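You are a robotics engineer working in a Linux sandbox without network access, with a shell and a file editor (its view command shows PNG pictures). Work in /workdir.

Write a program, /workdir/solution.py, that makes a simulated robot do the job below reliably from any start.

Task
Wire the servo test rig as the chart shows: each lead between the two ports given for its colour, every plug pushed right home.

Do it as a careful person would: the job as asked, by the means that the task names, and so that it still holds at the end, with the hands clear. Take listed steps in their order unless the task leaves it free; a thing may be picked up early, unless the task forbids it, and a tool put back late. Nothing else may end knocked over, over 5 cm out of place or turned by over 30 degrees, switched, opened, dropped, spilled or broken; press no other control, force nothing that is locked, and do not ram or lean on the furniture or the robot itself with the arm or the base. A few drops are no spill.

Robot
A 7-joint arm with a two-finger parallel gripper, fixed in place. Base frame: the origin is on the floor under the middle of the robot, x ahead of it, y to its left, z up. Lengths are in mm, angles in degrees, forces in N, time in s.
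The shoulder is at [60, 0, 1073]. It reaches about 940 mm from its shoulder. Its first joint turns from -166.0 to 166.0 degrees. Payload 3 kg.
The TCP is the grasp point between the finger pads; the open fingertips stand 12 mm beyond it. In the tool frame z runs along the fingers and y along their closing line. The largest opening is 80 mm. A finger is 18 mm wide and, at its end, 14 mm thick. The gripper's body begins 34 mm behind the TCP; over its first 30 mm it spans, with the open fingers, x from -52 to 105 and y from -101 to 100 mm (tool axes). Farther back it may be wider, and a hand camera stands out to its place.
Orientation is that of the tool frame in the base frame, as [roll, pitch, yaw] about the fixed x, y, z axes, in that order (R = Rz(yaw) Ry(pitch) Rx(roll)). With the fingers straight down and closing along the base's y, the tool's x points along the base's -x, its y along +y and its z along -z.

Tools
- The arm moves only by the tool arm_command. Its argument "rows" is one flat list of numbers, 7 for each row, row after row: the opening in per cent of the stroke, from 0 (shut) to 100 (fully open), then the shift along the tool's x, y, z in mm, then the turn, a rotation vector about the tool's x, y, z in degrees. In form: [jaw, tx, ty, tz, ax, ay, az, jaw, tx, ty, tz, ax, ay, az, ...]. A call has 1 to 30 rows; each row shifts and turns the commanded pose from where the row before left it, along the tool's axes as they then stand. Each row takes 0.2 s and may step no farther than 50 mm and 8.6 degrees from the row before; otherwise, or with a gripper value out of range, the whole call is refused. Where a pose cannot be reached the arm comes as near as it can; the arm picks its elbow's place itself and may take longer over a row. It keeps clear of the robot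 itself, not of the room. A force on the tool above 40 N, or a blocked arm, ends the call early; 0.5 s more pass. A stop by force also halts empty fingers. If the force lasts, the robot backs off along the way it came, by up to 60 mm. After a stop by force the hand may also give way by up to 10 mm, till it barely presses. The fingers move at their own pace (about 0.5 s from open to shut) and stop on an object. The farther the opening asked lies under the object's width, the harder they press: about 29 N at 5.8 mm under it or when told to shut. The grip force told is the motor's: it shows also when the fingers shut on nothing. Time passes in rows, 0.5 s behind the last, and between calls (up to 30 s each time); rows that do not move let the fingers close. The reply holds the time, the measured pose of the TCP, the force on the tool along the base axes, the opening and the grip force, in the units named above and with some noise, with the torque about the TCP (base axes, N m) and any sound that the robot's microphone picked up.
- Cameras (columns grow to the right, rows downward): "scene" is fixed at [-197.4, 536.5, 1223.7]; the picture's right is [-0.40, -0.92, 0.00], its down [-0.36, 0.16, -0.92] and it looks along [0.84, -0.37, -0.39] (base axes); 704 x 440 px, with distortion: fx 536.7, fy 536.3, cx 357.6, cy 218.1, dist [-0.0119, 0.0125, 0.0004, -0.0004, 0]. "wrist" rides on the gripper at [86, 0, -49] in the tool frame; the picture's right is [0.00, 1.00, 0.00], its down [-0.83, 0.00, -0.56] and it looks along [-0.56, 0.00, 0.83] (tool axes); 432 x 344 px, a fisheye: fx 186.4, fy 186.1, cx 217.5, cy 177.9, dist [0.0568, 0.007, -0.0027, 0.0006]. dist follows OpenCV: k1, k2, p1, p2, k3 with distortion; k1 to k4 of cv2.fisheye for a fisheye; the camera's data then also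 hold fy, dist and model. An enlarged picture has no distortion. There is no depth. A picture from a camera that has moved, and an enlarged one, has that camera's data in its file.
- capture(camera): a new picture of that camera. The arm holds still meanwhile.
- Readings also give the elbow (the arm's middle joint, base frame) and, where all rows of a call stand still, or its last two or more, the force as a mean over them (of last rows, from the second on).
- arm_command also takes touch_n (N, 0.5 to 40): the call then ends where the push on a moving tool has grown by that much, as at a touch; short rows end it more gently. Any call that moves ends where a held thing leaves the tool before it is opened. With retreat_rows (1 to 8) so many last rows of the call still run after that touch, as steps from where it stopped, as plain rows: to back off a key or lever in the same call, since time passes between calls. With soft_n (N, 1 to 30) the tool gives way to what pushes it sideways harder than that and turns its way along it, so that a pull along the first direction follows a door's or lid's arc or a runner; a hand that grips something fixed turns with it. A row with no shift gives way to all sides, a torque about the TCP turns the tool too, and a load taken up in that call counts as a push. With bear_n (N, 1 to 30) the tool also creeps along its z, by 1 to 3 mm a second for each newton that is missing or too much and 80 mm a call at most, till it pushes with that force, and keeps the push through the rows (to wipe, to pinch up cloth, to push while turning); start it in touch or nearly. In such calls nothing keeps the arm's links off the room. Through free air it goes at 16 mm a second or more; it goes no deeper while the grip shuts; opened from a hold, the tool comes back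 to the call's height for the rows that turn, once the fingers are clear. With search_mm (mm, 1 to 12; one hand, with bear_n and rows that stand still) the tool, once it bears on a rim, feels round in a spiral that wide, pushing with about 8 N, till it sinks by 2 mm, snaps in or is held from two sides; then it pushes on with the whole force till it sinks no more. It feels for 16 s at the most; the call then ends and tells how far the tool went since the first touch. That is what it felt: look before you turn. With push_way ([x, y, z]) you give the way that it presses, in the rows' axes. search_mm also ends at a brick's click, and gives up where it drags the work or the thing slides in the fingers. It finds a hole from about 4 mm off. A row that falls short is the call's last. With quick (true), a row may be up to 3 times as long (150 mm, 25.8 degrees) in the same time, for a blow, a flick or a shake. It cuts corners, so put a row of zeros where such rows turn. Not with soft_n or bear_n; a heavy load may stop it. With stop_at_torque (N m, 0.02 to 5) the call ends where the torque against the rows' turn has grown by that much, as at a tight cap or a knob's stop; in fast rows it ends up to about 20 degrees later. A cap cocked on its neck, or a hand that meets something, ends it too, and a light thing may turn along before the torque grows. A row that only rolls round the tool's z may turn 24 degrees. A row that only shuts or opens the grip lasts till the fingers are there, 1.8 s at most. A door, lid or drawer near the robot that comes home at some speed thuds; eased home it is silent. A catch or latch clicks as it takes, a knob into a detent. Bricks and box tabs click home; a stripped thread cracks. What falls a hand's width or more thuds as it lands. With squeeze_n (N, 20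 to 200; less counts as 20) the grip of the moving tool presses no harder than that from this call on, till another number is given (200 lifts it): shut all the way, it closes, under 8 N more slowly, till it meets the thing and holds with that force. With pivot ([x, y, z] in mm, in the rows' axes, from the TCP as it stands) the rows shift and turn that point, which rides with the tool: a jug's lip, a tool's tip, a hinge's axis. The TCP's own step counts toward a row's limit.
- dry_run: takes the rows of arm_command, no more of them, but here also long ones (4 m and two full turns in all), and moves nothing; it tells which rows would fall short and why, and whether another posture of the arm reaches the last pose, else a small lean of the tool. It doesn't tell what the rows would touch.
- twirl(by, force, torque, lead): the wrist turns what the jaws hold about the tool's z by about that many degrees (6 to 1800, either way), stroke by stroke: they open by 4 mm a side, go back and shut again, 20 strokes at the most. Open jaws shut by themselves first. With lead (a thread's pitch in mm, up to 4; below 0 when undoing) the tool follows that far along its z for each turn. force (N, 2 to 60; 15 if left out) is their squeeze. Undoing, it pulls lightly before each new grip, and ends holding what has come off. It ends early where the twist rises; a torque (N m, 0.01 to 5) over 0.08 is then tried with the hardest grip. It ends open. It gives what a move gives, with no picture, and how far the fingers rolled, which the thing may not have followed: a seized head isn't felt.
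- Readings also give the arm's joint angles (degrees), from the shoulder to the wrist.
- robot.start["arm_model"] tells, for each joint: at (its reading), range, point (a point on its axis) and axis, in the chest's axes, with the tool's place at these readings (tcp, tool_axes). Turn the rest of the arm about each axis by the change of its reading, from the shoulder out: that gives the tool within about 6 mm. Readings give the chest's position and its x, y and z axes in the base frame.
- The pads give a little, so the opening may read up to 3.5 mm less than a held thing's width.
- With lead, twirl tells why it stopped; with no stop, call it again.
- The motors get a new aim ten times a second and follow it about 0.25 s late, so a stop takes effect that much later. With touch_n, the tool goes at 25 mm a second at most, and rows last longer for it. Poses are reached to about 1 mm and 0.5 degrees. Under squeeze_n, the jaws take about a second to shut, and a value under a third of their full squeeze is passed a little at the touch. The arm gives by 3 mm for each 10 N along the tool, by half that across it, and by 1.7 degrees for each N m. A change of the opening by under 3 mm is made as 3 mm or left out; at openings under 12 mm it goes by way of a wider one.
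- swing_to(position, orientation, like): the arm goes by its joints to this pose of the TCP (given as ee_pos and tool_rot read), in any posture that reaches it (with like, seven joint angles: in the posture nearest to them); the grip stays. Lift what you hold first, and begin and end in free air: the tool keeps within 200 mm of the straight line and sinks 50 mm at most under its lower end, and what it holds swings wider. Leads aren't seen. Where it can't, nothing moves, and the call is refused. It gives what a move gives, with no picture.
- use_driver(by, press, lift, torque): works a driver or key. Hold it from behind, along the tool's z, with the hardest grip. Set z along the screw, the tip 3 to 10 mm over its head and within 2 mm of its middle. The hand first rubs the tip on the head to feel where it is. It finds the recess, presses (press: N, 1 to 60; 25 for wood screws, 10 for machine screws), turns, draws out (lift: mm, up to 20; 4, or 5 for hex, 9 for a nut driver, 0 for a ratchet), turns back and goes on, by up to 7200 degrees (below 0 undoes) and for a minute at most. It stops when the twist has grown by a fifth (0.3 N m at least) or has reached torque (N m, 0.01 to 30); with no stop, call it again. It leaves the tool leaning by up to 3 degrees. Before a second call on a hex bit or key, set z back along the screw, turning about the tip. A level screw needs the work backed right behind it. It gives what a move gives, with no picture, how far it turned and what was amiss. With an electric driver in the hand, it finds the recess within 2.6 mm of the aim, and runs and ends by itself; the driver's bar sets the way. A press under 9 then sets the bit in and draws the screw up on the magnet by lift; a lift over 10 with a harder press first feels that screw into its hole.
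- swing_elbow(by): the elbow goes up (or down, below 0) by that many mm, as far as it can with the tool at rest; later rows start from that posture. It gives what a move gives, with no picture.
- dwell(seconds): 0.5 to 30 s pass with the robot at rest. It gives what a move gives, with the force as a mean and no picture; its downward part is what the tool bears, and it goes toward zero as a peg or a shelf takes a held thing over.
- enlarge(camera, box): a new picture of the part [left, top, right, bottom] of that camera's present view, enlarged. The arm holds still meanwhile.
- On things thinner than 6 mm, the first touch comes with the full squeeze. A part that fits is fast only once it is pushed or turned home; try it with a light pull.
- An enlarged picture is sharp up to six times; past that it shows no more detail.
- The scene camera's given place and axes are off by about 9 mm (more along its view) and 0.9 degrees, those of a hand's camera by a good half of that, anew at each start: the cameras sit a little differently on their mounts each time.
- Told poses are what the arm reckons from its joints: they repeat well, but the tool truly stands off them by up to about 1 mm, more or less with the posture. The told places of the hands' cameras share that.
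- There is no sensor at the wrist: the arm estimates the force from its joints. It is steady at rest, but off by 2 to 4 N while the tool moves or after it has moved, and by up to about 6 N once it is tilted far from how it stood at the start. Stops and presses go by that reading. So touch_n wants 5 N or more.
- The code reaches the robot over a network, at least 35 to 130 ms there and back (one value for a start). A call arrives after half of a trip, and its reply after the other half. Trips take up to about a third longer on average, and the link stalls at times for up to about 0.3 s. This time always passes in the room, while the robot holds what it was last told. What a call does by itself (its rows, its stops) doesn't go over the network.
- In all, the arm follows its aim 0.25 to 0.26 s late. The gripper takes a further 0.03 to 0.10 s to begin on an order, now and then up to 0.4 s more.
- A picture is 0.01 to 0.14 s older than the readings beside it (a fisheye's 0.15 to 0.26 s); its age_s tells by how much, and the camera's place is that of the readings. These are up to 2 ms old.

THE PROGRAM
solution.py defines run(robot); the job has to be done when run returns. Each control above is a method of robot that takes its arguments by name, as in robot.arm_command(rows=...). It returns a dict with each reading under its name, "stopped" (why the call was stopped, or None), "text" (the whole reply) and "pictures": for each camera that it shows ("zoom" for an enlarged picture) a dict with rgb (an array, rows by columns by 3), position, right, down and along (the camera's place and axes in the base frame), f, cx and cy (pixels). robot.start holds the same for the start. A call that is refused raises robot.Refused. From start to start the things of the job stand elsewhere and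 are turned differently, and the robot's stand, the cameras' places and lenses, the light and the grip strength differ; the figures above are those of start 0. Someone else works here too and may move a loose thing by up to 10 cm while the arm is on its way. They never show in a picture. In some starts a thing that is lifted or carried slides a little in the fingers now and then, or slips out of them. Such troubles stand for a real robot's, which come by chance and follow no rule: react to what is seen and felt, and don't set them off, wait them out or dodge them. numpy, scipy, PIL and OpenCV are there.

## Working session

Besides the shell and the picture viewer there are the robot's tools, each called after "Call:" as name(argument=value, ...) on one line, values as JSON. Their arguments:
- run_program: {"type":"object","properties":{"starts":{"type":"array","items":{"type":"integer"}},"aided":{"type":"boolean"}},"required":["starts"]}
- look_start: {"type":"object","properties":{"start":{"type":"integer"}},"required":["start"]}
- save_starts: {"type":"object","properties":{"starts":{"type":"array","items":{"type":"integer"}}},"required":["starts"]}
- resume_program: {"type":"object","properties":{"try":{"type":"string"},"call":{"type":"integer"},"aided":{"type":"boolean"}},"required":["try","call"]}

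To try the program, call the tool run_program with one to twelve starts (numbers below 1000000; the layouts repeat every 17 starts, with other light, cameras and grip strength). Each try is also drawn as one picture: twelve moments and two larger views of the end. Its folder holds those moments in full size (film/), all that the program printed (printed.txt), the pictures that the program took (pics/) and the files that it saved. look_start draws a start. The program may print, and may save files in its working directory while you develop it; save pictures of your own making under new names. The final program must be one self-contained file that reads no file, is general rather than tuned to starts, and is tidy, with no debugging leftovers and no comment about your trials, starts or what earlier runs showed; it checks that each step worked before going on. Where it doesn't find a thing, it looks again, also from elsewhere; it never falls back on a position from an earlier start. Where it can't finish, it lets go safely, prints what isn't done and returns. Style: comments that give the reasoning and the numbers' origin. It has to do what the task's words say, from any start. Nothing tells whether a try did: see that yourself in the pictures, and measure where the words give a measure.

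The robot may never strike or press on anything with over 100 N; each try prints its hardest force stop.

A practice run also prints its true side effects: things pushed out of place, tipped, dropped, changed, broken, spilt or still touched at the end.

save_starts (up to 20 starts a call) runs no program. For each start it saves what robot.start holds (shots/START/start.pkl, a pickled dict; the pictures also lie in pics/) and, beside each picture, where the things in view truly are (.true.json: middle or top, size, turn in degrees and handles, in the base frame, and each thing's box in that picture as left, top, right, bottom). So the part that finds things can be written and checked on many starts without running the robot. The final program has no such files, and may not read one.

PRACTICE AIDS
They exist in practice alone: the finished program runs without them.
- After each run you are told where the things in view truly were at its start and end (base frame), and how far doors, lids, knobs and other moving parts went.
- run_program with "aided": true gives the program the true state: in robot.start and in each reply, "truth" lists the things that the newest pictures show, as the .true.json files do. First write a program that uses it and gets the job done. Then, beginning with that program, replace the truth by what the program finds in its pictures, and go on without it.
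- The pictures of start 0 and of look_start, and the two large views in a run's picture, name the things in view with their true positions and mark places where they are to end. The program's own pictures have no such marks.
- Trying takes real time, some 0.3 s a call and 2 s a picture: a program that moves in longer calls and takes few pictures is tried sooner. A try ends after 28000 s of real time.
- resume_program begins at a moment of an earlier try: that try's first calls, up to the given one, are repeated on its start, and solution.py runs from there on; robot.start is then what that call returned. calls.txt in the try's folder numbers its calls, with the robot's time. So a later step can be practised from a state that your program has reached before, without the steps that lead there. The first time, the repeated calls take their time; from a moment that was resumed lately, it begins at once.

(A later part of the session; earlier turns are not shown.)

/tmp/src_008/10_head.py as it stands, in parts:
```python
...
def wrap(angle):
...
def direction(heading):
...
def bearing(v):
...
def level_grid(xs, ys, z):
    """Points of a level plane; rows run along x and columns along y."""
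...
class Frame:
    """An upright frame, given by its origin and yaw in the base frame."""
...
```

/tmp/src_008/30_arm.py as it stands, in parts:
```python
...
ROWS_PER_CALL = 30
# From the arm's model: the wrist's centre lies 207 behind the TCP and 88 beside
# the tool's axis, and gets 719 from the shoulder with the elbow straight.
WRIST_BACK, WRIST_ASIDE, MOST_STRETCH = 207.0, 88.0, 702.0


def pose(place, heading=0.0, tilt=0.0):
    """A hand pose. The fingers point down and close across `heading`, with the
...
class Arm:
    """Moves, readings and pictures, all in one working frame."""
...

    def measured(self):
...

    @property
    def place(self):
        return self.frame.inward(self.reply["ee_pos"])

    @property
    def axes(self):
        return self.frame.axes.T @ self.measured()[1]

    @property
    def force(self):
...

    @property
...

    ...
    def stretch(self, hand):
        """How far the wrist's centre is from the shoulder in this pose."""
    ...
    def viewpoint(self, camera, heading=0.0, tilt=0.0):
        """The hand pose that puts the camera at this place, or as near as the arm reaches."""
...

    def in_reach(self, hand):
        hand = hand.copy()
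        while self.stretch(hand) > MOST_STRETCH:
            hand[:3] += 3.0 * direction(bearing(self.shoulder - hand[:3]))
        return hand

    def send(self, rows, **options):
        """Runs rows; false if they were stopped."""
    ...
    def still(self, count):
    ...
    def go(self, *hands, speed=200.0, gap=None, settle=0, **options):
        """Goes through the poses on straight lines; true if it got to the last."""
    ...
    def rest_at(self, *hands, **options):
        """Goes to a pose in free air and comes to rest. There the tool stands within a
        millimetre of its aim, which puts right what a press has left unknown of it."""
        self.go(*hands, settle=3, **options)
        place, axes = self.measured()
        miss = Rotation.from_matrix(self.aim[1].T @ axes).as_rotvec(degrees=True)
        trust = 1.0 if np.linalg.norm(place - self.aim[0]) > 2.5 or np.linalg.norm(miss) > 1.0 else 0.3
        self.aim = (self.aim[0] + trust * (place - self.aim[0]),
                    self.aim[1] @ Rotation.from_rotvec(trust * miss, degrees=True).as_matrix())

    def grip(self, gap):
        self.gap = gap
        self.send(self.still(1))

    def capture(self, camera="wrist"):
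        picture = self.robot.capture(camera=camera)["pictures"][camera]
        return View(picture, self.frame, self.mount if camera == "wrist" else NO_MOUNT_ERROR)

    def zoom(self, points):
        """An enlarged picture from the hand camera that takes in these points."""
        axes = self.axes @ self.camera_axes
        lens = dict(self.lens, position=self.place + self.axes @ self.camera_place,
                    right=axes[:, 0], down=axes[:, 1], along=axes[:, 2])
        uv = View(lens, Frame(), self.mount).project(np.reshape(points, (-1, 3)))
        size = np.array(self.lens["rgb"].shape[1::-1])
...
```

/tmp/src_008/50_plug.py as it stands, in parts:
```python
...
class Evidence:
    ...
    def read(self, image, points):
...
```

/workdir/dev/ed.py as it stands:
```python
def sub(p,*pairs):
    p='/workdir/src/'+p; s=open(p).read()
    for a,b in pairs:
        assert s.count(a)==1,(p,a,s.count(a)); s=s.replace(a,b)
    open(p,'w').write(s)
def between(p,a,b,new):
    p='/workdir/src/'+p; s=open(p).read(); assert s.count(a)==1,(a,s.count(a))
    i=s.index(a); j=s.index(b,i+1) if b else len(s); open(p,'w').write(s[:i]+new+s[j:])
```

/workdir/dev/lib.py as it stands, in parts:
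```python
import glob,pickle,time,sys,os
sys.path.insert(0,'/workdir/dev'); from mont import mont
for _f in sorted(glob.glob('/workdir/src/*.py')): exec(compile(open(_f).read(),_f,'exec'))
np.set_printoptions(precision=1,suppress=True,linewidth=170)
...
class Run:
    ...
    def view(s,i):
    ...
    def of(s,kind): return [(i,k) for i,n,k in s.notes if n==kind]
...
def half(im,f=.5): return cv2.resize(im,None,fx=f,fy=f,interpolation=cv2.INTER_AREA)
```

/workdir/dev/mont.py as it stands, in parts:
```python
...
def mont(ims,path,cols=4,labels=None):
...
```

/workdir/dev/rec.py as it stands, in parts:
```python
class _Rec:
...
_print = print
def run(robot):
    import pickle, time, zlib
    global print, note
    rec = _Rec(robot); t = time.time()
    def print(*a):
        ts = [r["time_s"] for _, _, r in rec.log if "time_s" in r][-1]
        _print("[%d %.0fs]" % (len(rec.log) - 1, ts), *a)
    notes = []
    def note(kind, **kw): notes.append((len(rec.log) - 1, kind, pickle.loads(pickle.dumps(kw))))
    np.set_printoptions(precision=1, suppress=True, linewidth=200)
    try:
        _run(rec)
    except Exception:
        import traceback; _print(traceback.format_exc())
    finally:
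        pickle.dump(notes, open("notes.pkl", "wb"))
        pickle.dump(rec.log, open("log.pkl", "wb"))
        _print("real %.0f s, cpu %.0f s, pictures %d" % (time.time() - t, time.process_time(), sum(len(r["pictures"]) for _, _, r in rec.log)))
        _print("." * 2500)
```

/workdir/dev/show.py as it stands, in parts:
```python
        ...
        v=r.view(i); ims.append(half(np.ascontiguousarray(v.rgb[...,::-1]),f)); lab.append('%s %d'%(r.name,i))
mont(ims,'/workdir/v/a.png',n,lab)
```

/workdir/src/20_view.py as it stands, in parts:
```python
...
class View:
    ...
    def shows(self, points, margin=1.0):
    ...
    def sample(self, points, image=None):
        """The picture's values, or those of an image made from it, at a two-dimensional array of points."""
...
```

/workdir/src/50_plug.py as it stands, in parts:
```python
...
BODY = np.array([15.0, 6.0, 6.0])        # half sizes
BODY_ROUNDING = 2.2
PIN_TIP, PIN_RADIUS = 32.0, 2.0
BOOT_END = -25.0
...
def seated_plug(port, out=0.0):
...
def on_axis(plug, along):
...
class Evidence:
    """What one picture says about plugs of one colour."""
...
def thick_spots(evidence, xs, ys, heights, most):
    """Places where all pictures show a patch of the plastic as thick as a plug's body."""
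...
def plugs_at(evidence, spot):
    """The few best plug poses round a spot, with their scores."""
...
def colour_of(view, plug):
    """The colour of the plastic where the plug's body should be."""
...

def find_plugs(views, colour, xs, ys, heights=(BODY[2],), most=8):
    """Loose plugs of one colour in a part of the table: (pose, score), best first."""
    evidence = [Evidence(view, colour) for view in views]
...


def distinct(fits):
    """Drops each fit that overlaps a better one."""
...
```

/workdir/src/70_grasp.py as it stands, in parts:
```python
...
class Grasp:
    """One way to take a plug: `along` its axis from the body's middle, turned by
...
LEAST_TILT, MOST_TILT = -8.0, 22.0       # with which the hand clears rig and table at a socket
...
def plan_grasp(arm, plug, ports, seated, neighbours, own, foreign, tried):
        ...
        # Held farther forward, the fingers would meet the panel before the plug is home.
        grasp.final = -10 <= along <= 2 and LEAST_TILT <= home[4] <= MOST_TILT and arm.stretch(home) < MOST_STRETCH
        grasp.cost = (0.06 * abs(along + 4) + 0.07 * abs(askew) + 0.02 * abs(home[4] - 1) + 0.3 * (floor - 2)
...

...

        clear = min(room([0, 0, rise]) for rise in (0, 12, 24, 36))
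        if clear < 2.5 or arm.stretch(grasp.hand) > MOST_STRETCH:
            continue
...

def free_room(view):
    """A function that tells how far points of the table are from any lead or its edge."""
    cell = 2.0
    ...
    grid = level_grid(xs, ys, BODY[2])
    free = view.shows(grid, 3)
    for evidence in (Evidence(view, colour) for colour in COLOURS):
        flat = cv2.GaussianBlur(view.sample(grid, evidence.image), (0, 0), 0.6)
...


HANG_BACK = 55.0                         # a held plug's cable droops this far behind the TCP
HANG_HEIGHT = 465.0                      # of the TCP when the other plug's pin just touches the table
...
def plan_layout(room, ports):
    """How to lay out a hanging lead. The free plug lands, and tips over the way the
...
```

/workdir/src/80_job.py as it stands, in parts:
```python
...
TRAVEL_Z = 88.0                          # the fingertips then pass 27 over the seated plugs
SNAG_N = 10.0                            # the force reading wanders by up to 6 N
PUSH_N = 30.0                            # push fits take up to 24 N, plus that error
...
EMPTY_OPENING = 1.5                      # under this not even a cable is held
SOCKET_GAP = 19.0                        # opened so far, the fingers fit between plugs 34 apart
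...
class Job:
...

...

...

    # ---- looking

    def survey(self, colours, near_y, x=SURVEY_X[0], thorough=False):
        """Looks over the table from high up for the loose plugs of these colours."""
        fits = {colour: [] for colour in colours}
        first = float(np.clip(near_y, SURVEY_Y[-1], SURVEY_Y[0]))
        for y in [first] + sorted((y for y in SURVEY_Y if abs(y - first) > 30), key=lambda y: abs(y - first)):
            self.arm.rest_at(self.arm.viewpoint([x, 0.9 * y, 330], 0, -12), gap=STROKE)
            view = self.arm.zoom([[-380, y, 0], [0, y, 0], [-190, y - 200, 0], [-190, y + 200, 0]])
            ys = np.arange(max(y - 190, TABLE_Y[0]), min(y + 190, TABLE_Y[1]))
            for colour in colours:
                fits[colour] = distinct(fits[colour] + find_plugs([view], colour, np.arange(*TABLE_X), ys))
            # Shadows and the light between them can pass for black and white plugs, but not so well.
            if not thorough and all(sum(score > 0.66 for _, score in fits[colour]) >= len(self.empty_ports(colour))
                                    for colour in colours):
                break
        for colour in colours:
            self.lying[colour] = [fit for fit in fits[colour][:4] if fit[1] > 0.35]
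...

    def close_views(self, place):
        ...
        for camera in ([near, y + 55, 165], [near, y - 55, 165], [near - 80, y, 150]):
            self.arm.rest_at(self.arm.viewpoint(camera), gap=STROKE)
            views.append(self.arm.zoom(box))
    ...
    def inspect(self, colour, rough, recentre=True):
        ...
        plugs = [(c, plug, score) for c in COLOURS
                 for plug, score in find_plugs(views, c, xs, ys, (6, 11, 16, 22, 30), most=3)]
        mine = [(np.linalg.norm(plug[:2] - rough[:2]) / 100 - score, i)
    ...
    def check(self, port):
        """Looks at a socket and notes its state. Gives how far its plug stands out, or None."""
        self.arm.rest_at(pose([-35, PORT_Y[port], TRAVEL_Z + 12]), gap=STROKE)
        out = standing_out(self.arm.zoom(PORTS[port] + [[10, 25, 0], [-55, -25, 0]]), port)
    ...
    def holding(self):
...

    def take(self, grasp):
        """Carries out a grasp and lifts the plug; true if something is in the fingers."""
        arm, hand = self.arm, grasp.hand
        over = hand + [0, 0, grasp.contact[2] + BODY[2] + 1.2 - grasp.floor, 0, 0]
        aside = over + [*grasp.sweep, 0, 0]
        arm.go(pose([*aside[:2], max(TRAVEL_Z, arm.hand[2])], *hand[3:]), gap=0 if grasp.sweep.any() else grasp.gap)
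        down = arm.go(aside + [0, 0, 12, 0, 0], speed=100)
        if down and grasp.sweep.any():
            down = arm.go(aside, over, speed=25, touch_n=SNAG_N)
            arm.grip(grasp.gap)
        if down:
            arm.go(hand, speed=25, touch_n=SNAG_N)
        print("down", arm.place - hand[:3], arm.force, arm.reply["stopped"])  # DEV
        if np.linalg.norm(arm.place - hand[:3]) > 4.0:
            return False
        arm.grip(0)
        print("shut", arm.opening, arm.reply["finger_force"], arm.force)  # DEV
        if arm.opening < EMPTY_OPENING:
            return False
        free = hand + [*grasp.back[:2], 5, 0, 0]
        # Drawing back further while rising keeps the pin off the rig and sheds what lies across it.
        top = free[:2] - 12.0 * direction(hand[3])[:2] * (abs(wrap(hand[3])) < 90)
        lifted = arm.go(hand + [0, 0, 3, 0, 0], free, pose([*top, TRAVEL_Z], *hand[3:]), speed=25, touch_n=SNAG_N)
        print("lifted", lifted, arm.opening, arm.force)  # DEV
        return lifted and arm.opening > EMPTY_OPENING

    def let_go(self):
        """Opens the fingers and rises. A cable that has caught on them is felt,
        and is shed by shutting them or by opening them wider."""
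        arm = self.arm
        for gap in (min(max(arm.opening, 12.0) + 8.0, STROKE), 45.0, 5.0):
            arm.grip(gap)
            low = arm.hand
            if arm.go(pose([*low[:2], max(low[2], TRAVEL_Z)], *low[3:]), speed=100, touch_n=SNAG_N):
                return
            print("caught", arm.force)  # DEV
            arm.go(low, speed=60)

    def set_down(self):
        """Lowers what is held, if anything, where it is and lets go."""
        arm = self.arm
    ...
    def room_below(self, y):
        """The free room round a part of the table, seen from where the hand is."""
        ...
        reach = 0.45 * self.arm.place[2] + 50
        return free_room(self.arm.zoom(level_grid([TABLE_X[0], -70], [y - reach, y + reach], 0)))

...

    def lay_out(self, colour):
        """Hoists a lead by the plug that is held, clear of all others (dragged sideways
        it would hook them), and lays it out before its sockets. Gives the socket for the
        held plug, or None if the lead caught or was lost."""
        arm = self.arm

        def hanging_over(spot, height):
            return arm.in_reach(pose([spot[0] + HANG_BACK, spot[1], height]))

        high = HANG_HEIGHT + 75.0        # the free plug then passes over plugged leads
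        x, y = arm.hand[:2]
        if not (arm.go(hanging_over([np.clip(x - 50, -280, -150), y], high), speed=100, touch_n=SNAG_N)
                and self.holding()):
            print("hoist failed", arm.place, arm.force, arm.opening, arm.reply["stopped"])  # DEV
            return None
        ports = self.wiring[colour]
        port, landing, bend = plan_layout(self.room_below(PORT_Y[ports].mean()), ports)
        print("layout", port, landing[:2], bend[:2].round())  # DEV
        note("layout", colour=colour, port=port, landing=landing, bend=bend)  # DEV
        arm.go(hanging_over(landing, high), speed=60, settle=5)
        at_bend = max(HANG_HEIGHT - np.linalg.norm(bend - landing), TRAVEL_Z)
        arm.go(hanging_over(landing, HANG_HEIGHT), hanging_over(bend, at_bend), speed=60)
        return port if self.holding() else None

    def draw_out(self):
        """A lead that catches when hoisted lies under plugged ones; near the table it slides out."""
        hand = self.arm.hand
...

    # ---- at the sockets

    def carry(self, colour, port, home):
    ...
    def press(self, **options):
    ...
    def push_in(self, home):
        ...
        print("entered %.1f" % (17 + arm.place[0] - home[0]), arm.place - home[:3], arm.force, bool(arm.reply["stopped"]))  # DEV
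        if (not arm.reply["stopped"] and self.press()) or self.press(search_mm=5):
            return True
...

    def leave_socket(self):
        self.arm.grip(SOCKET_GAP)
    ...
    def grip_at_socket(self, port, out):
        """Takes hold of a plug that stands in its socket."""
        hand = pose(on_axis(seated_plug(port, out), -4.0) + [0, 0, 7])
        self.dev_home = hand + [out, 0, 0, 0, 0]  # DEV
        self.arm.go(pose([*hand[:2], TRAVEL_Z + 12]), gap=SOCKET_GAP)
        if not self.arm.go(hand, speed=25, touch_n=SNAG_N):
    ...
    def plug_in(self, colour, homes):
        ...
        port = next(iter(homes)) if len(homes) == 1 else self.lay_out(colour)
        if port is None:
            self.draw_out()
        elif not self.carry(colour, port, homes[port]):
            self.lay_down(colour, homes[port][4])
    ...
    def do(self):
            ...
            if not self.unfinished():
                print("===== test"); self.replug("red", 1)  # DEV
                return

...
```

```bash
cd /workdir && cp -r src src_009 && cat > /tmp/e1.py <<'EOF'
import sys; sys.path.insert(0,'/workdir/dev')
from ed import *
sub('30_arm.py',
('''# From the arm's model: the wrist's centre lies 207 behind the TCP and 88 beside
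# the tool's axis, and gets 719 from the shoulder with the elbow straight.
WRIST_BACK, WRIST_ASIDE, MOST_STRETCH = 207.0, 88.0, 702.0
''','''# From the arm's model: the wrist's centre lies 207 behind the TCP and 88 beside the
# tool's axis. It is 212 from the shoulder with the elbow folded, and 719 with it straight.
WRIST_BACK, WRIST_ASIDE = 207.0, 88.0
LEAST_STRETCH, MOST_STRETCH = 225.0, 702.0
'''),
('''    def in_reach(self, hand):
        hand = hand.copy()
        while self.stretch(hand) > MOST_STRETCH:
            hand[:3] += 3.0 * direction(bearing(self.shoulder - hand[:3]))
        return hand
''','''    def reaches(self, hand):
        return LEAST_STRETCH < self.stretch(hand) < MOST_STRETCH

    def in_reach(self, hand):
        """The pose, moved toward the shoulder or away from it if it cannot be reached."""
        outward = np.r_[direction(bearing(hand[:3] - self.shoulder)), 0, 0]
        moved = (hand + side * step * outward for step in range(0, 400, 3) for side in (1, -1))
        return next(filter(self.reaches, moved), hand)
'''),
('''        self.go(*hands, settle=3, **options)
        place, axes = self.measured()
''','''        arrived = self.go(*hands, settle=3, **options)
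        place, axes = self.measured()
'''),
('''                    self.aim[1] @ Rotation.from_rotvec(trust * miss, degrees=True).as_matrix())
''','''                    self.aim[1] @ Rotation.from_rotvec(trust * miss, degrees=True).as_matrix())
        return arrived

    def straighten(self):
        """Brings the arm back into one upright plane, the hand staying where it is."""
        place, axes = self.aim
        azimuth = bearing(place - self.shoulder_in_base)
        like = [azimuth, 0, 0, 130, 0, 60, wrap(azimuth - self.frame.yaw - self.hand[3])]
        try:
            self.reply = self.robot.swing_to(position=place.tolist(), like=np.array(like).tolist(),
                                             orientation=Rotation.from_matrix(axes).as_euler("xyz", True).tolist())
        except self.robot.Refused:
            return                       # nothing has moved, and the old posture may still serve
        if self.reply["stopped"]:
            self.aim = self.measured()
'''),
('''    @property
    def shoulder(self):
''','''    @property
    def twist(self):
        """The third joint's angle. As the elbow wanders, this joint and the first
        wind up against each other, till one of them runs out of range."""
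        return abs(self.reply["joint angles"][2])

    @property
    def shoulder(self):
'''))
sub('70_grasp.py',
('LEAST_TILT <= home[4] <= MOST_TILT and arm.stretch(home) < MOST_STRETCH','LEAST_TILT <= home[4] <= MOST_TILT and arm.reaches(home)'),
('if clear < 2.5 or arm.stretch(grasp.hand) > MOST_STRETCH:','if clear < 2.5 or not (arm.reaches(grasp.hand) and arm.reaches(grasp.hand + [0, 0, 30, 0, 0])):'),
('''def free_room(view):
    """A function that tells how far points of the table are from any lead or its edge."""''',
'''def free_room(view, shoulder):
    """A function that tells how far points of the table are from any lead, from its
    edge and from the part that is too near for the arm."""'''),
('''    free = view.shows(grid, 3)
''','''    free = view.shows(grid, 3) & (np.linalg.norm((grid - shoulder)[..., :2], axis=2) > LEAST_STRETCH + 40)
'''))
sub('80_job.py',
('''    # ---- looking

''','''    # ---- looking

    def look_from(self, hand):
        """Takes the empty hand to a pose for a picture."""
        arm = self.arm
        # The arm can be straightened only high up, so from low poses it has to be worth the detour.
        if arm.twist > (25 if hand[2] > CLEAR_Z else 70):
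            if arm.rest_at(arm.in_reach(pose([-185, hand[1], CLEAR_Z + 20])), gap=STROKE):
                print("straighten", arm.reply["joint angles"])  # DEV
                arm.straighten()
        if not arm.rest_at(hand, gap=STROKE) and arm.reply["stopped"]:
            print("look stopped", arm.place, arm.reply["stopped"])  # DEV
            self.slacken()
            self.let_go()
            arm.rest_at(hand, gap=STROKE)

'''),
('self.arm.rest_at(self.arm.viewpoint([x, 0.9 * y, 330], 0, -12), gap=STROKE)','self.look_from(self.arm.viewpoint([x, 0.9 * y, 330], 0, -12))'),
('self.arm.rest_at(self.arm.viewpoint(camera), gap=STROKE)','self.look_from(self.arm.viewpoint(camera))'),
('self.arm.rest_at(pose([-35, PORT_Y[port], TRAVEL_Z + 12]), gap=STROKE)','self.look_from(self.arm.in_reach(pose([-35, PORT_Y[port], TRAVEL_Z + 12])))'),
('''SNAG_N = 10.0 ''','''CLEAR_Z = 240.0                          # no plugged lead reaches higher
SNAG_N = 10.0 '''),
('[y - reach, y + reach], 0)))','[y - reach, y + reach], 0)), self.arm.shoulder)'),
('''                print("===== test"); self.replug("red", 1)  # DEV
''',''))
between('80_job.py','    def take(self, grasp):','    def set_down(self):','''    def take(self, grasp):
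        """Carries out a grasp and lifts the plug; true if something is in the fingers."""
        arm, hand = self.arm, grasp.hand
        over = hand + [0, 0, grasp.contact[2] + BODY[2] + 1.2 - grasp.floor, 0, 0]
        aside = over + [*grasp.sweep, 0, 0]
        arm.go(arm.in_reach(pose([*aside[:2], max(TRAVEL_Z, arm.hand[2])], *hand[3:])),
               gap=0 if grasp.sweep.any() else grasp.gap)
        down = arm.go(aside + [0, 0, 12, 0, 0], speed=100)
        if down and grasp.sweep.any():
            down = arm.go(aside, over, speed=25, touch_n=SNAG_N)
            arm.grip(grasp.gap)
        if down:
            down = arm.go(hand, speed=25, touch_n=SNAG_N)
        print("down", arm.place - hand[:3], arm.force, arm.reply["stopped"])  # DEV
        if np.linalg.norm(arm.place - hand[:3]) > 5.0:
            return False
        if not down:
            # A fingertip stands on a cable. Just over it, the pads still cover the body's upper half.
            hand[2] = arm.place[2] + 0.5
            arm.go(hand)
        if not arm.grip(0):
            hand[2] += 1.5
            arm.go(hand)
            arm.grip(0)
        print("shut", arm.opening, arm.reply["finger_force"], arm.force)  # DEV
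        if arm.opening < EMPTY_OPENING:
            return False
        free = hand + [*grasp.back[:2], 5, 0, 0]
        # Drawing back further while rising keeps the pin off the rig and sheds what lies across it.
        top = free[:2] - 12.0 * direction(hand[3])[:2] * (abs(wrap(hand[3])) < 90)
        lifted = arm.go(hand + [0, 0, 3, 0, 0], arm.in_reach(free), arm.in_reach(pose([*top, TRAVEL_Z], *hand[3:])),
                        speed=25, touch_n=SNAG_N)
        print("lifted", lifted, arm.opening, arm.force)  # DEV
        return arm.opening > EMPTY_OPENING and (lifted or self.slacken())

    def slacken(self):
        """After a snag, goes toward the pull and close to the rig, where a plugged
        lead hangs slack and slips off. True if the hand got there."""
        arm = self.arm
        hand, pull = arm.hand, arm.force[:2] / (np.linalg.norm(arm.force[:2]) + 3.0)
        there = arm.go(arm.in_reach(pose([-65, np.clip(hand[1] + 80 * pull[1], -300, 300), TRAVEL_Z], *hand[3:])),
                       speed=100, touch_n=2 * SNAG_N)
        print("slacken", there, arm.place, arm.force, arm.opening)  # DEV
        return there

    def let_go(self):
        """Opens the fingers and rises clear. A cable that has caught on them is felt, and
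        is shed by slackening it, with the fingers shut or wide open, or at last by a firmer pull."""
        arm = self.arm
        for gap, limit in ((min(max(arm.opening, 12.0) + 8.0, STROKE), SNAG_N), (5.0, SNAG_N),
                           (STROKE, SNAG_N), (30.0, PUSH_N)):
            arm.grip(gap)
            hand = arm.hand
            if arm.go(arm.in_reach(pose([*hand[:2], max(hand[2], TRAVEL_Z)], *hand[3:])),
                      arm.in_reach(pose([min(hand[0], -130), hand[1], CLEAR_Z], hand[3])), speed=100, touch_n=limit):
                return
            print("caught", arm.place, arm.force)  # DEV
            self.slacken()

''')
between('80_job.py','    def lay_out(self, colour):','    # ---- at the sockets','''    def lay_out(self, colour):
        """Hoists a lead by the plug that is held, clear of all others (dragged sideways
        it would hook them), and lays it out before its sockets. Gives the socket for the held plug."""
        arm, hand, ports = self.arm, self.arm.hand, self.wiring[colour]

        def hanging_over(spot, height):
            return arm.in_reach(pose([spot[0] + HANG_BACK, spot[1], height]))

        high = HANG_HEIGHT + 75.0        # the free plug then passes over plugged leads
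        # Rising with the hand leant back would take the wrist through its singular posture.
        upright = arm.in_reach(pose([*hand[:2], TRAVEL_Z + 30], hand[3]))
        if not (arm.go(upright, hanging_over([np.clip(hand[0] - 50, -280, -150), hand[1]], high),
                       speed=100, touch_n=SNAG_N) and self.holding()):
            print("hoist failed", arm.place, arm.force, arm.opening, arm.reply["stopped"])  # DEV
            # A lead that catches lies under plugged ones, and is best left there.
            self.slacken()
            return min(ports, key=lambda port: abs(PORT_Y[port] - hand[1]))
        port, landing, bend = plan_layout(self.room_below(PORT_Y[ports].mean()), ports)
        print("layout", port, landing[:2], bend[:2].round())  # DEV
        note("layout", colour=colour, port=port, landing=landing, bend=bend)  # DEV
        arm.go(hanging_over(landing, high), speed=60, settle=5)
        at_bend = max(HANG_HEIGHT - np.linalg.norm(bend - landing), TRAVEL_Z)
        arm.go(hanging_over(landing, HANG_HEIGHT), hanging_over(bend, at_bend), speed=60)
        return port

''')
sub('80_job.py',
('''        if port is None:
            self.draw_out()
        elif not self.carry(colour, port, homes[port]):''','''        if not (self.holding() and self.carry(colour, port, homes[port])):'''),
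('''        hand = pose(on_axis(seated_plug(port, out), -4.0) + [0, 0, 7])
''','''        # Leaning the hand back gives the arm more reach.
        hands = [Grasp(seated_plug(port, out), -4, 0, tilt, PORT_Z - 5.0).hand for tilt in (0, 5, 10, 15, 20)]
        hand = next(filter(self.arm.reaches, hands), hands[-1])
'''),
('self.arm.go(pose([*hand[:2], TRAVEL_Z + 12]), gap=SOCKET_GAP)','self.arm.go(pose([*hand[:2], TRAVEL_Z + 12], *hand[3:]), gap=SOCKET_GAP)'))
between('80_job.py','        if (not arm.reply["stopped"] and self.press()) or','    def leave_socket','''        mouth = min(arm.place[0], home[0] - PIN_LENGTH)
        if not arm.reply["stopped"] and self.press():
            return True
        for _ in range(3):
            before = arm.place[0]
            if self.press(search_mm=5) or (arm.place[0] > mouth + 3 and self.press()):
                return True
            if arm.place[0] < before + 1.5:
                break
        # Less than half in, the pin would not bear the plug; much deeper than it is long, it is no pin.
        return 0.45 * PIN_LENGTH < arm.place[0] - mouth < 1.5 * PIN_LENGTH

''')
sub('50_plug.py',('PIN_TIP, PIN_RADIUS = 32.0, 2.0','PIN_TIP, PIN_LENGTH, PIN_RADIUS = 32.0, 17.0, 2.0'))
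sub('30_arm.py',('''        self.send(self.still(1))''','''        return self.send(self.still(1))'''))
EOF
python3 /tmp/e1.py && cat > dev/resume.py <<'EOF'
# python3 dev/resume.py 'code using job, arm' RUN [RUN..]: harness for resume_program; picks the run by its joint angles
import sys,base64,zlib; sys.path.insert(0,'/workdir/dev')
from lib import *
data=[]
for d in sys.argv[2:]:
    r=Run(d); st={k:v for k,v in r.log[0][2].items() if k not in('truth','pictures')}
    w=dict(r.log[0][2]['pictures']['wrist']); w['rgb']=np.zeros_like(w['rgb']); st['pictures']={'wrist':w}
    states={(x['time_s'],round(x['ee_pos'][0]/3)):i for i,(n,kw,x) in enumerate(r.log) if 'ee_pos' in x}
    data.append((d,st,r.frame.origin,r.frame.yaw,r.mount,[(i,x['time_s'],x['ee_pos']) for i,(n,kw,x) in enumerate(r.log) if 'ee_pos' in x],[(i,k['port'],k['out']) for i,k in r.of('seated')]))
blob=base64.b64encode(zlib.compress(pickle.dumps(data))).decode()
src=''.join(open(f).read() for f in sorted(glob.glob('/workdir/src/*.py')))
src+='''

def run(robot):
    import pickle,base64,zlib
    data=pickle.loads(zlib.decompress(base64.b64decode("%s")))
    now=robot.start
    _,call,(name,st,o,y,m,_,seen)=min(((abs(t-now["time_s"])+np.linalg.norm(np.subtract(p,now["ee_pos"])),i,d) for d in data for i,t,p in d[5]),key=lambda x:x[0])
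    class R: start=st
    arm=Arm(R); arm.robot=robot; arm.reply=now; arm.aim=arm.measured(); arm.frame=Frame(o,y); arm.mount=m
    arm.gap=0 if now["finger_force"]>5 else now["opening"]
    note("cal",origin=o,yaw=y,mount=m)
    robot.log[0]=("start",{},st)
    job=Job(arm); job.wiring=dict(black=[0,5],red=[1,2],white=[3,4],yellow=[6,11],blue=[7,10],green=[8,9])
    for i,p,out in seen:
        if i<=call and out is not None: job.filled.add(p); job.home.add(p)
    print("resumed",name,call,job.filled)
    exec(%r,dict(globals(),job=job,arm=arm,call=call,name=name))
'''%(blob,sys.argv[1])
open('/workdir/solution.py','w').write(src+open('/workdir/dev/rec.py').read())
EOF
python3 dev/brief.py 009_start12,009_start4,009_start15 | grep -E "hoist|LIFT|carry|##" | cut -c1-260
```

```text
## 009_start12 1300s red blu yel whi gre bla che blu che tes DONE
174 white [3, 4] |180 2 0 [-133 -136 14 -23 0] c3.8 sweep back 29 |186 -4 0 [-147 -177 14 -22 0] c5.8 sweep back 31 |11.0 |hoist failed [-169.1 -120.4 130.4] [6.9 -2.1 -4.2] 11.0 TOUCH! |drawn [-191.3 -120.1 61.9] 11.0 TOUCH! |caught [6.9 -0.7 -1.1]! |caught [
## 009_start4 1630s gre red bla whi blu yel che yel bla che tes DONE
315 yellow [6, 11] |321 -42 0 [-153 96 14 -35 0] c8.3 back 58 NOTFINAL |327 -7 0 [-101 160 16 -6 20] c2.5 sweep back 45 |339 16 0 [-108 65 16 -35 15] c9.6 sweep back 20 NOTFINAL |11.1 |hoist failed [-154.8 167.9 141.1] [6.6 0.9 -5.8] 11.1 TOUCH! |drawn [-178.2
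357 yellow [6, 11] |363 -7 0 [-165 169 16 -5 20] c2.5 sweep back 45 |369 -7 0 [-165 105 16 -14 20] c2.6 sweep back 43 |11.1 |LIFT False 11.1 [6.2 -0.8 -1] |caught [7.8 -0.1 -4]! |caught [8.8 0.4 -2]!
428 yellow [6, 11] |434 -4 0 [-161 164 19 -10 20] c3.1 sweep back 18 |440 16 0 [-138 110 14 -8 0] c6.8 NOTFINAL |11.1 |LIFT False 11.1 [7.4 -0.6 -0.8] |caught [7.4 0.1 -1.3]! |caught [12 -0.8 -3.3]! |caught [6.4 -0.2 -1.4]!
## 009_start15 1204s whi gre red bla blu yel che bla che tes DONE
340 yellow [6] |346 -7 0 [-130 132 25 92 0] c11.3 back 35 |10.7 |carry failed [-116.8 20.6 88.5] [2.3 6 0] 10.7 TOUCH! |laid [-132 19.2 108 36.8 4.4] TOUCH!
```

```bash
cd /workdir && cat > dev/t20.py <<'EOF'
# survey recall: for every survey picture, each true loose plug well inside the searched part
import sys; sys.path.insert(0,'/workdir/dev')
from lib import *
from multiprocessing import Pool
cols=sys.argv[2].split(',')
def one(d):
    r=Run(d); out=[]
    for i,(n,kw,x) in enumerate(r.log):
        if n=='enlarge' and i>15 and r.view(i).place[2]>300 and r.log[i-1][2].get('opening',0)>70 and i<700:
            v=r.view(i); y=v.place[1]/0.9
            ys=np.arange(max(y-190,TABLE_Y[0]),min(y+190,TABLE_Y[1]))
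            for c in cols:
                T=[t for t in v.truth if t[0]==c and t[1][2]<36 and abs(t[1][1]-y)<165]
                if not T: continue
                f=find_plugs([v],c,np.arange(*TABLE_X),ys)
                for t in T:
                    dd=[(np.linalg.norm(p[:2]-t[1][:2]),k,s) for k,(p,s) in enumerate(f)]
                    m=[x for x in dd if x[0]<25]
                    out.append((r.name,i,c,t[1].round(),round(t[2]),round(t[3]),(m[0][1],round(m[0][2],2)) if m else None,[round(s,2) for p,s in f[:4]]))
    return out
ds=[r for p in sys.argv[1].split(',') for r in sorted(glob.glob('/workdir/runs/'+p+('' if 'start' in p else '_*')))]
with Pool(2) as P: res=sum(P.map(one,ds),[])
bad=[x for x in res if not x[6] or x[6][0]>3 or x[6][1]<0.4]
print(len(res),len(bad))
for b in bad: print(*b)
EOF
OMP_NUM_THREADS=1 OPENBLAS_NUM_THREADS=1 python3 dev/t20.py 009,008 white,black,red,green,yellow
```

```text
1115 25
009/1 153 white [-194.  145.    4.] 44 90 None [0.6, 0.56, 0.51, 0.51]
009/1 155 white [-194.  145.    4.] 44 90 None [0.55, 0.54, 0.53, 0.49]
009/1 191 white [-194.  145.    4.] 44 90 None [0.68, 0.63, 0.57, 0.5]
009/1 193 white [-194.  145.    4.] 44 90 None [0.56, 0.54, 0.51, 0.46]
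009/11 198 white [-143.   -4.    7.] -83 90 None [0.66, 0.55, 0.55, 0.46]
009/12 98 black [-94. -82.   6.] 4 90 (2, 0.31) [0.81, 0.42, 0.31]
009/12 224 white [-153. -200.    6.] -28 90 None [0.68, 0.45, 0.41, 0.36]
009/13 70 black [-70. -68.   8.] 19 84 None [0.78, 0.61, 0.36]
009/15 48 white [-181.  167.    7.] 97 89 None [0.62, 0.6, 0.56, 0.55]
009/15 50 white [-181.  167.    7.] 97 89 None [0.63, 0.58, 0.56, 0.54]
009/4 75 white [-101. -120.    6.] 5 90 None [0.77, 0.44, 0.39, 0.38]
009/4 126 yellow [-89. 158.   6.] -7 90 None [0.79, 0.38]
009/4 128 white [-101. -120.    6.] 5 90 None [0.76, 0.44, 0.39, 0.39]
009/4 178 yellow [-89. 158.   6.] -6 90 None [0.73]
009/4 180 white [-101. -120.    6.] 5 90 None [0.74, 0.49, 0.49, 0.4]
009/4 206 yellow [-89. 158.   6.] -6 90 None [0.78]
009/4 229 yellow [-89. 158.   6.] -6 90 None []
009/4 229 yellow [-120.   69.    6.] -37 90 None []
009/4 286 yellow [-120.   69.    6.] -37 90 None [0.68]
009/4 313 yellow [-89. 158.   6.] -6 90 None [0.63]
009/7 219 white [-248.  -69.   10.] 146 90 None [0.72, 0.48, 0.48, 0.47]
009/7 221 white [-248.  -69.   10.] 146 90 None [0.63, 0.59, 0.58, 0.54]
008/16 51 white [-191.  146.    7.] -131 90 None [0.63, 0.61, 0.58, 0.51]
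008/16 53 white [-191.  146.    7.] -131 90 None [0.62, 0.56, 0.54, 0.51]
008/16 70 white [-193.  148.    6.] -139 90 None [0.57, 0.56, 0.52, 0.52]
```

```bash
cd /workdir && cat > dev/t21.py <<'EOF'
import sys; sys.path.insert(0,'/workdir/dev')
from lib import *
ims=[];lab=[]
for d,i,xy in (('009_start1',153,(-194,145)),('009_start11',198,(-143,-4)),('009_start12',224,(-153,-200)),('009_start15',48,(-181,167)),('009_start7',219,(-248,-69)),('008_start16',51,(-191,146))):
    r=Run(d); v=r.view(i); e=Evidence(v,'white'); y=v.place[1]/.9
    ys=np.arange(max(y-190,TABLE_Y[0]),min(y+190,TABLE_Y[1]))
    spots=thick_spots([e],np.arange(*TABLE_X),ys,(6,),40)
    k=[j for j,s in enumerate(spots) if np.linalg.norm(s[:2]-xy)<22]
    print(d,len(spots),k,[(p[[0,1,3]].round(),round(s,2),colour_of(v,p)) for p,s in plugs_at([e],np.array([*xy,6.]))])
    g=level_grid(xy[0]-np.arange(-70,70,.5),xy[1]-np.arange(-70,70,.5),6)
    ims.append(np.r_[v.sample(g)[...,::-1],np.repeat(np.clip(60+30*v.sample(g,e.image),0,255)[...,None],3,2)].astype(np.uint8)); lab.append(d)
mont(ims,'/workdir/v/a.png',6,lab)
EOF
python3 dev/t21.py
```

```text
009_start1 40 [8] [(array([-192.,  145.,   44.]), 0.68, 'white'), (array([-192.,  145.,   43.]), 0.67, 'white')]
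009_start11 40 [10] [(array([-141.,   -4.,  -82.]), 0.64, 'white')]
009_start12 40 [] []
009_start15 40 [16] [(array([-181.,  167.,   98.]), 0.71, 'white')]
009_start7 40 [8] [(array([-254.,  -64.,  -29.]), 0.48, 'white'), (array([-254.,  -64.,  -29.]), 0.48, 'white')]
008_start16 40 [14] [(array([-195.,  144.,   47.]), 0.66, 'white'), (array([-195.,  143., -130.]), 0.55, 'white')]
```

View /workdir/v/a.png

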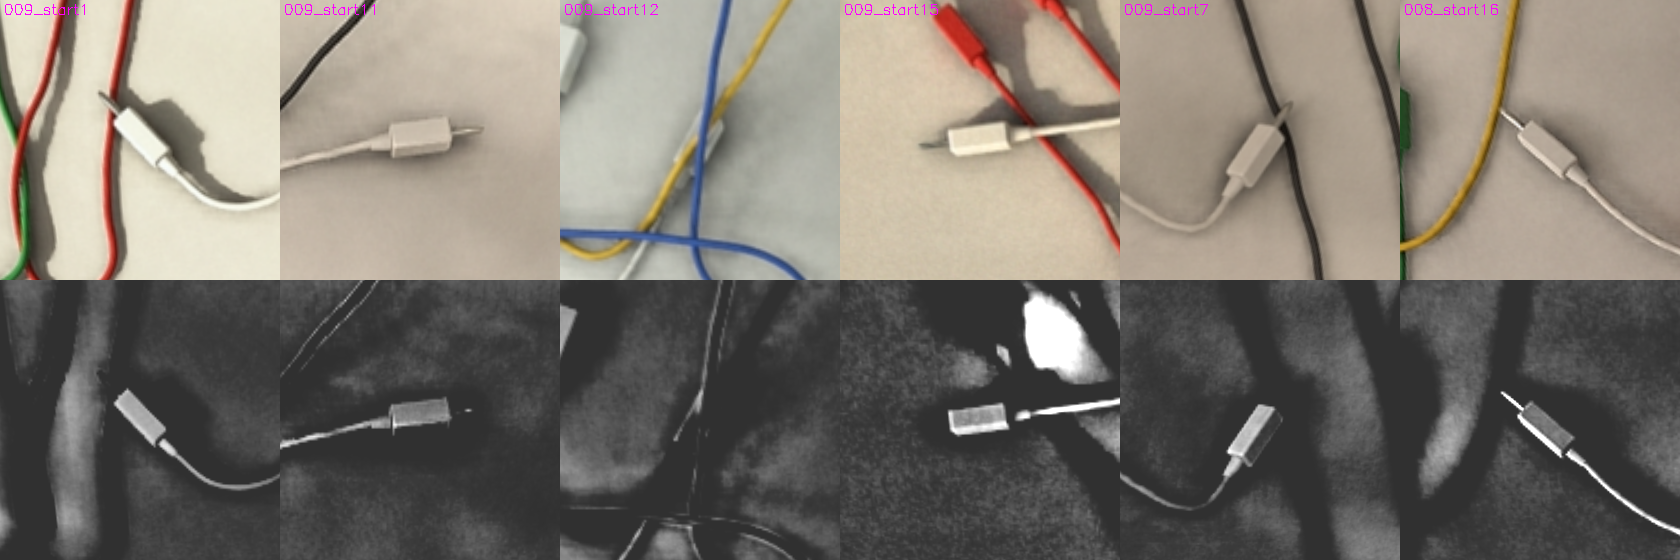

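```bash
cd /workdir && cat dev/t11.py; python3 dev/t11.py 009,008,007 | tail -40 | cut -c1-220
```

```text
import sys,re; sys.path.insert(0,'/workdir/dev')
from lib import *
from numpy import array
S={}
for r in runs(sys.argv[1]):
    for l in open(r.d+'/printed.txt'):
        m=re.match(r'\[(\d+) \d+s\] close (.*)',l)
        if not m: continue
        i=int(m.group(1)); T=sum((v.truth for v in r.views_before(i,3)),[])
        for c,p,s in eval(m.group(2)):
            if c=='blue': continue
            ok=any(t[0]==c and np.linalg.norm((t[1]+3.5*direction(t[2]))-on_axis(p,3.5))<5 for t in T)
            S.setdefault((c if c in('white','black') else 'col',ok),[]).append(s)
for k in sorted(S): a=np.sort(S[k]); print(k,len(a),(a[:14] if k[1] else a[-14:]).tolist())
('black', False) 354 [0.46, 0.46, 0.46, 0.46, 0.47, 0.47, 0.48, 0.49, 0.5, 0.51, 0.51, 0.51, 0.52, 0.53]
('black', True) 117 [0.31, 0.31, 0.32, 0.42, 0.44, 0.47, 0.47, 0.49, 0.49, 0.51, 0.51, 0.52, 0.55, 0.57]
('col', False) 113 [0.42, 0.42, 0.42, 0.42, 0.42, 0.42, 0.43, 0.43, 0.43, 0.44, 0.44, 0.44, 0.45, 0.51]
('col', True) 464 [0.31, 0.45, 0.47, 0.48, 0.49, 0.49, 0.5, 0.52, 0.52, 0.52, 0.53, 0.53, 0.54, 0.54]
('white', False) 103 [0.41, 0.41, 0.41, 0.41, 0.42, 0.43, 0.43, 0.43, 0.43, 0.45, 0.47, 0.47, 0.51, 0.54]
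('white', True) 100 [0.3, 0.33, 0.34, 0.41, 0.41, 0.41, 0.42, 0.44, 0.44, 0.44, 0.45, 0.45, 0.46, 0.47]
```

```bash
cd /workdir && cat > /tmp/e2.py <<'EOF'
import sys; sys.path.insert(0,'/workdir/dev')
from ed import *
sub('80_job.py',
('''                fits[colour] = distinct(fits[colour] + find_plugs([view], colour, np.arange(*TABLE_X), ys))
''','''                # Many patches of light stand out from the table more than a white plug does.
                found = find_plugs([view], colour, np.arange(*TABLE_X), ys, [BODY[2]], 24 if colour == "white" else 8)
                fits[colour] = distinct(fits[colour] + found)
'''),
('(6, 11, 16, 22, 30), most=3)]','(6, 11, 16, 22, 30), 5 if c == colour else 3)]'))
sub('50_plug.py',('def find_plugs(views, colour, xs, ys, heights=(BODY[2],), most=8):\n    """Loose plugs of one colour in a part of the table: (pose, score), best first."""',
'def find_plugs(views, colour, xs, ys, heights, most):\n    """Loose plugs of one colour at the `most` likeliest spots of a part of the table:\n    (pose, score), best first."""'))
EOF
python3 /tmp/e2.py && python3 dev/resume.py 'c={"009_start12":"white"}.get(name,"yellow"); job.survey([c],0); job.wire(c)
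for p in sorted(job.filled): job.check(p)' 009_start12 009_start4 009_start15 && python3 -c "import ast;ast.parse(open('solution.py').read())"
```

```text
(no output)
```

Call:
resume_program(try="009_start12", call=173, aided=true)

```text
start 12: the program ran to its end; ended at 682 s after 129 calls; force stops 0; side effects: none; picture: runs/011_start12/film.png
truly, at the start (base frame, mm): green test lead middle [339.0, 423.0, 742.0]; green test plug middle [435.0, 515.0, 746.0], turned -56.0 degrees; green test plug middle [461.0, 476.0, 746.0], turned -56.0 degrees; red test lead middle [503.0, 293.0, 742.0]; red test plug middle [565.0, 407.0, 746.0], turned -39.0 degrees; red test plug middle [601.0, 379.0, 746.0], turned -39.0 degrees; yellow test lead middle [503.0, 192.0, 742.0]; yellow test plug middle [589.0, 294.0, 746.0], turned -50.0 degrees; yellow test plug middle [618.0, 258.0, 746.0], turned -50.0 degrees; black test lead middle [605.0, 112.0, 743.0]; black test plug middle [680.0, 224.0, 746.0], turned -43.0 degrees; black test plug middle [707.0, 185.0, 746.0], turned -41.0 degrees; white test lead middle [610.0, 47.0, 743.0]; white test plug middle [718.0, 116.0, 746.0], turned -68.0 degrees; white test plug middle [743.0, 81.0, 746.0], turned -66.0 degrees; blue test lead middle [714.0, 38.0, 742.0]
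truly, at the end (base frame, mm): green test lead middle [339.0, 423.0, 742.0]; green test plug middle [435.0, 515.0, 746.0], turned -56.0 degrees; green test plug middle [461.0, 476.0, 746.0], turned -56.0 degrees; red test lead middle [491.0, 340.0, 758.0]; red test plug middle [543.0, 462.0, 783.0], turned -45.0 degrees; red test plug middle [606.0, 399.0, 783.0], turned -45.0 degrees; yellow test lead middle [722.0, 134.0, 760.0]; yellow test plug middle [745.0, 260.0, 783.0], turned -45.0 degrees; yellow test plug middle [896.0, 109.0, 783.0], turned -46.0 degrees; black test lead middle [607.0, 196.0, 748.0]; black test plug middle [692.0, 271.0, 747.0], turned 153.0 degrees; black test plug middle [730.0, 232.0, 746.0], turned 108.0 degrees; white test lead middle [614.0, 237.0, 770.0]; white test plug middle [683.0, 322.0, 783.0], turned -45.0 degrees; white test plug middle [632.0, 372.0, 783.0], turned -45.0 degrees; blue test lead middle [742.0, 111.0, 759.0]
.....................................................................................................................................................................................................................................................................................................................................................................................................................................................................................................................................................................................................................................................................................................................................................................................................................................................................................................................................................................................................................................................................................................................................................................................................................................................................................................................................................................................................................................................................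..............................................................................................................................................................................................................................................................................................................................................................................................................................................................................................................................................................................................................................................................................................................................................................................................................................................................................................................................................................................................................................................................................................................................
```

Call:
resume_program(try="009_start4", call=314, aided=true)

```text
start 4: the program ran to its end; ended at 1029 s after 156 calls; force stops 0; side effects: none; picture: runs/012_start4/film.png
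truly, at the start (base frame, mm): green test lead middle [355.0, 391.0, 742.0]; green test plug middle [466.0, 465.0, 746.0], turned -66.0 degrees; green test plug middle [484.0, 422.0, 746.0], turned -67.0 degrees; red test lead middle [478.0, 279.0, 743.0]; red test plug middle [532.0, 403.0, 746.0], turned -33.0 degrees; red test plug middle [561.0, 369.0, 746.0], turned -27.0 degrees; yellow test lead middle [460.0, 215.0, 743.0]; yellow test plug middle [571.0, 281.0, 746.0], turned -70.0 degrees; yellow test plug middle [582.0, 267.0, 746.0], turned -58.0 degrees; black test lead middle [569.0, 221.0, 742.0]; black test plug middle [676.0, 299.0, 746.0], turned -71.0 degrees; black test plug middle [691.0, 255.0, 746.0], turned -71.0 degrees; white test lead middle [646.0, 45.0, 742.0]; white test plug middle [729.0, 153.0, 746.0], turned -40.0 degrees; white test plug middle [751.0, 119.0, 746.0], turned -48.0 degrees; blue test lead middle [710.0, 23.0, 744.0]
truly, at the end (base frame, mm): green test lead middle [730.0, 96.0, 756.0]; green test plug middle [793.0, 212.0, 783.0], turned -45.0 degrees; green test plug middle [845.0, 159.0, 783.0], turned -45.0 degrees; red test lead middle [506.0, 331.0, 759.0]; red test plug middle [606.0, 399.0, 783.0], turned -45.0 degrees; red test plug middle [543.0, 462.0, 783.0], turned 135.0 degrees; yellow test lead middle [630.0, 260.0, 760.0]; yellow test plug middle [745.0, 260.0, 783.0], turned -45.0 degrees; yellow test plug middle [756.0, 233.0, 747.0], turned -90.0 degrees; black test lead middle [534.0, 321.0, 765.0]; black test plug middle [515.0, 488.0, 783.0], turned -45.0 degrees; black test plug middle [706.0, 298.0, 783.0], turned -46.0 degrees; white test lead middle [575.0, 258.0, 760.0]; white test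 plug middle [683.0, 322.0, 783.0], turned -45.0 degrees; white test plug middle [632.0, 372.0, 783.0], turned -45.0 degrees; blue test lead middle [739.0, 109.0, 761.0]
......................................................................................................................................................................................................................................................................................................................................................................................................................................................................................................................................................................................................................................................................................................................................................................................................................................................................................................................................................................................................................................................................................................................................................................................................................................................................................................................................................................................................................................................................................................................................................................................................................................................................................................................................................................................................................................................................................................................................................................................................................................................................................................................................................................................................................................................................................................................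.............................................................................................................................................................................................................................................................................
```

```bash
cd /workdir; python3 dev/brief.py 011,012 -a | cut -c1-520
```

```text
## 011_start12 682s whi
 |resumed 009_start12 173 {1, 2, 6, 7, 10, 11}!
2 white [3, 4] |8 2 0 [-133 -136 14 -23 0] c3.8 sweep back 29 |14 -4 0 [-147 -177 14 -22 0] c3.6 sweep back 30 |32 2 0 [-133 -136 14 -23 0] c3.8 sweep back 29 |down [0.4 -0.3 10.2] [2.5 -0.6 2.3] TOUCH
47 white [3, 4] |53 -10 -12 [-144 -132 14 -34 0] c2.0 back 31 |59 -4 0 [-156 -192 14 -31 0] c4.1 sweep back 42 |11.2 |hoist failed [-174.7 -104.8 120] [6.7 -0.2 -2.8] 11.0 TOUCH! |slacken True [-63.2 -108.1 89.7] [-0.4 -0.8 1.2] 11.2! |e-0.7 |s[-0.3 -0.2 -1.5]
94 white [3] |100 -4 0 [-139 -228 14 -52 0] c0.0 |11.2 |e9.6 |b[-0.7 -0.3 -0.7]
## 012_start4 1028s yel
 |resumed 009_start4 314 {0, 1, 2, 3, 4, 5, 7, 8, 9, 10}!
4 yellow [6, 11] |10 -42 0 [-153 96 14 -35 0] c8.3 back 47 NOTFINAL |16 -7 0 [-101 160 16 -7 20] c2.5 sweep back 45 |11.1 |hoist failed [-155.2 167.8 123.6] [8.1 2 -6] 11.1 TOUCH! |slacken True [-65.3 180.8 88.2] [0.2 -0.4 -1.2] 11.1! |e8.4 |b[0.3 -1.1 -1]
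37 yellow [11] |43 -10 12 [-60 -27 16 4 20] c5.8 sweep |0.9! |caught [-59.9 -26.5 64.3] [-1.2 0.1 -0.4]! |slacken True [-65.1 -25.5 87.7] [-0.1 -0 -1] 19.8!
68 yellow [11]
80 yellow [11]
110 yellow [11]
```

```bash
cd /workdir && python3 dev/sins.py 012_start4:16,43 011_start12:8,53 | cut -c1-200
```

```text
012_start4 16 yellow [-90.1 159.1   5.7  -6.6   0.7  -1. ] [] {'red': 165, 'black': 14, 'own': 8}
012_start4 43 yellow [-46.  -28.1   6.5  -8.    1.1   0.5] [] {'black': 31, 'own': 147}
011_start12 8 white [-135.2 -135.3    5.4  -22.6   -1.9   -3.3] [('white', array([-143.1, -178.2,    6.1,  -22.7,   -1.4,    1.4]))] {'yellow': 150, 'blue': 338, 'black': 39}
011_start12 53 white [-134.9 -135.4    5.1  -22.3   -1.2   -1.2] [] {'yellow': 169, 'blue': 268, 'black': 18, 'own': 17}
```

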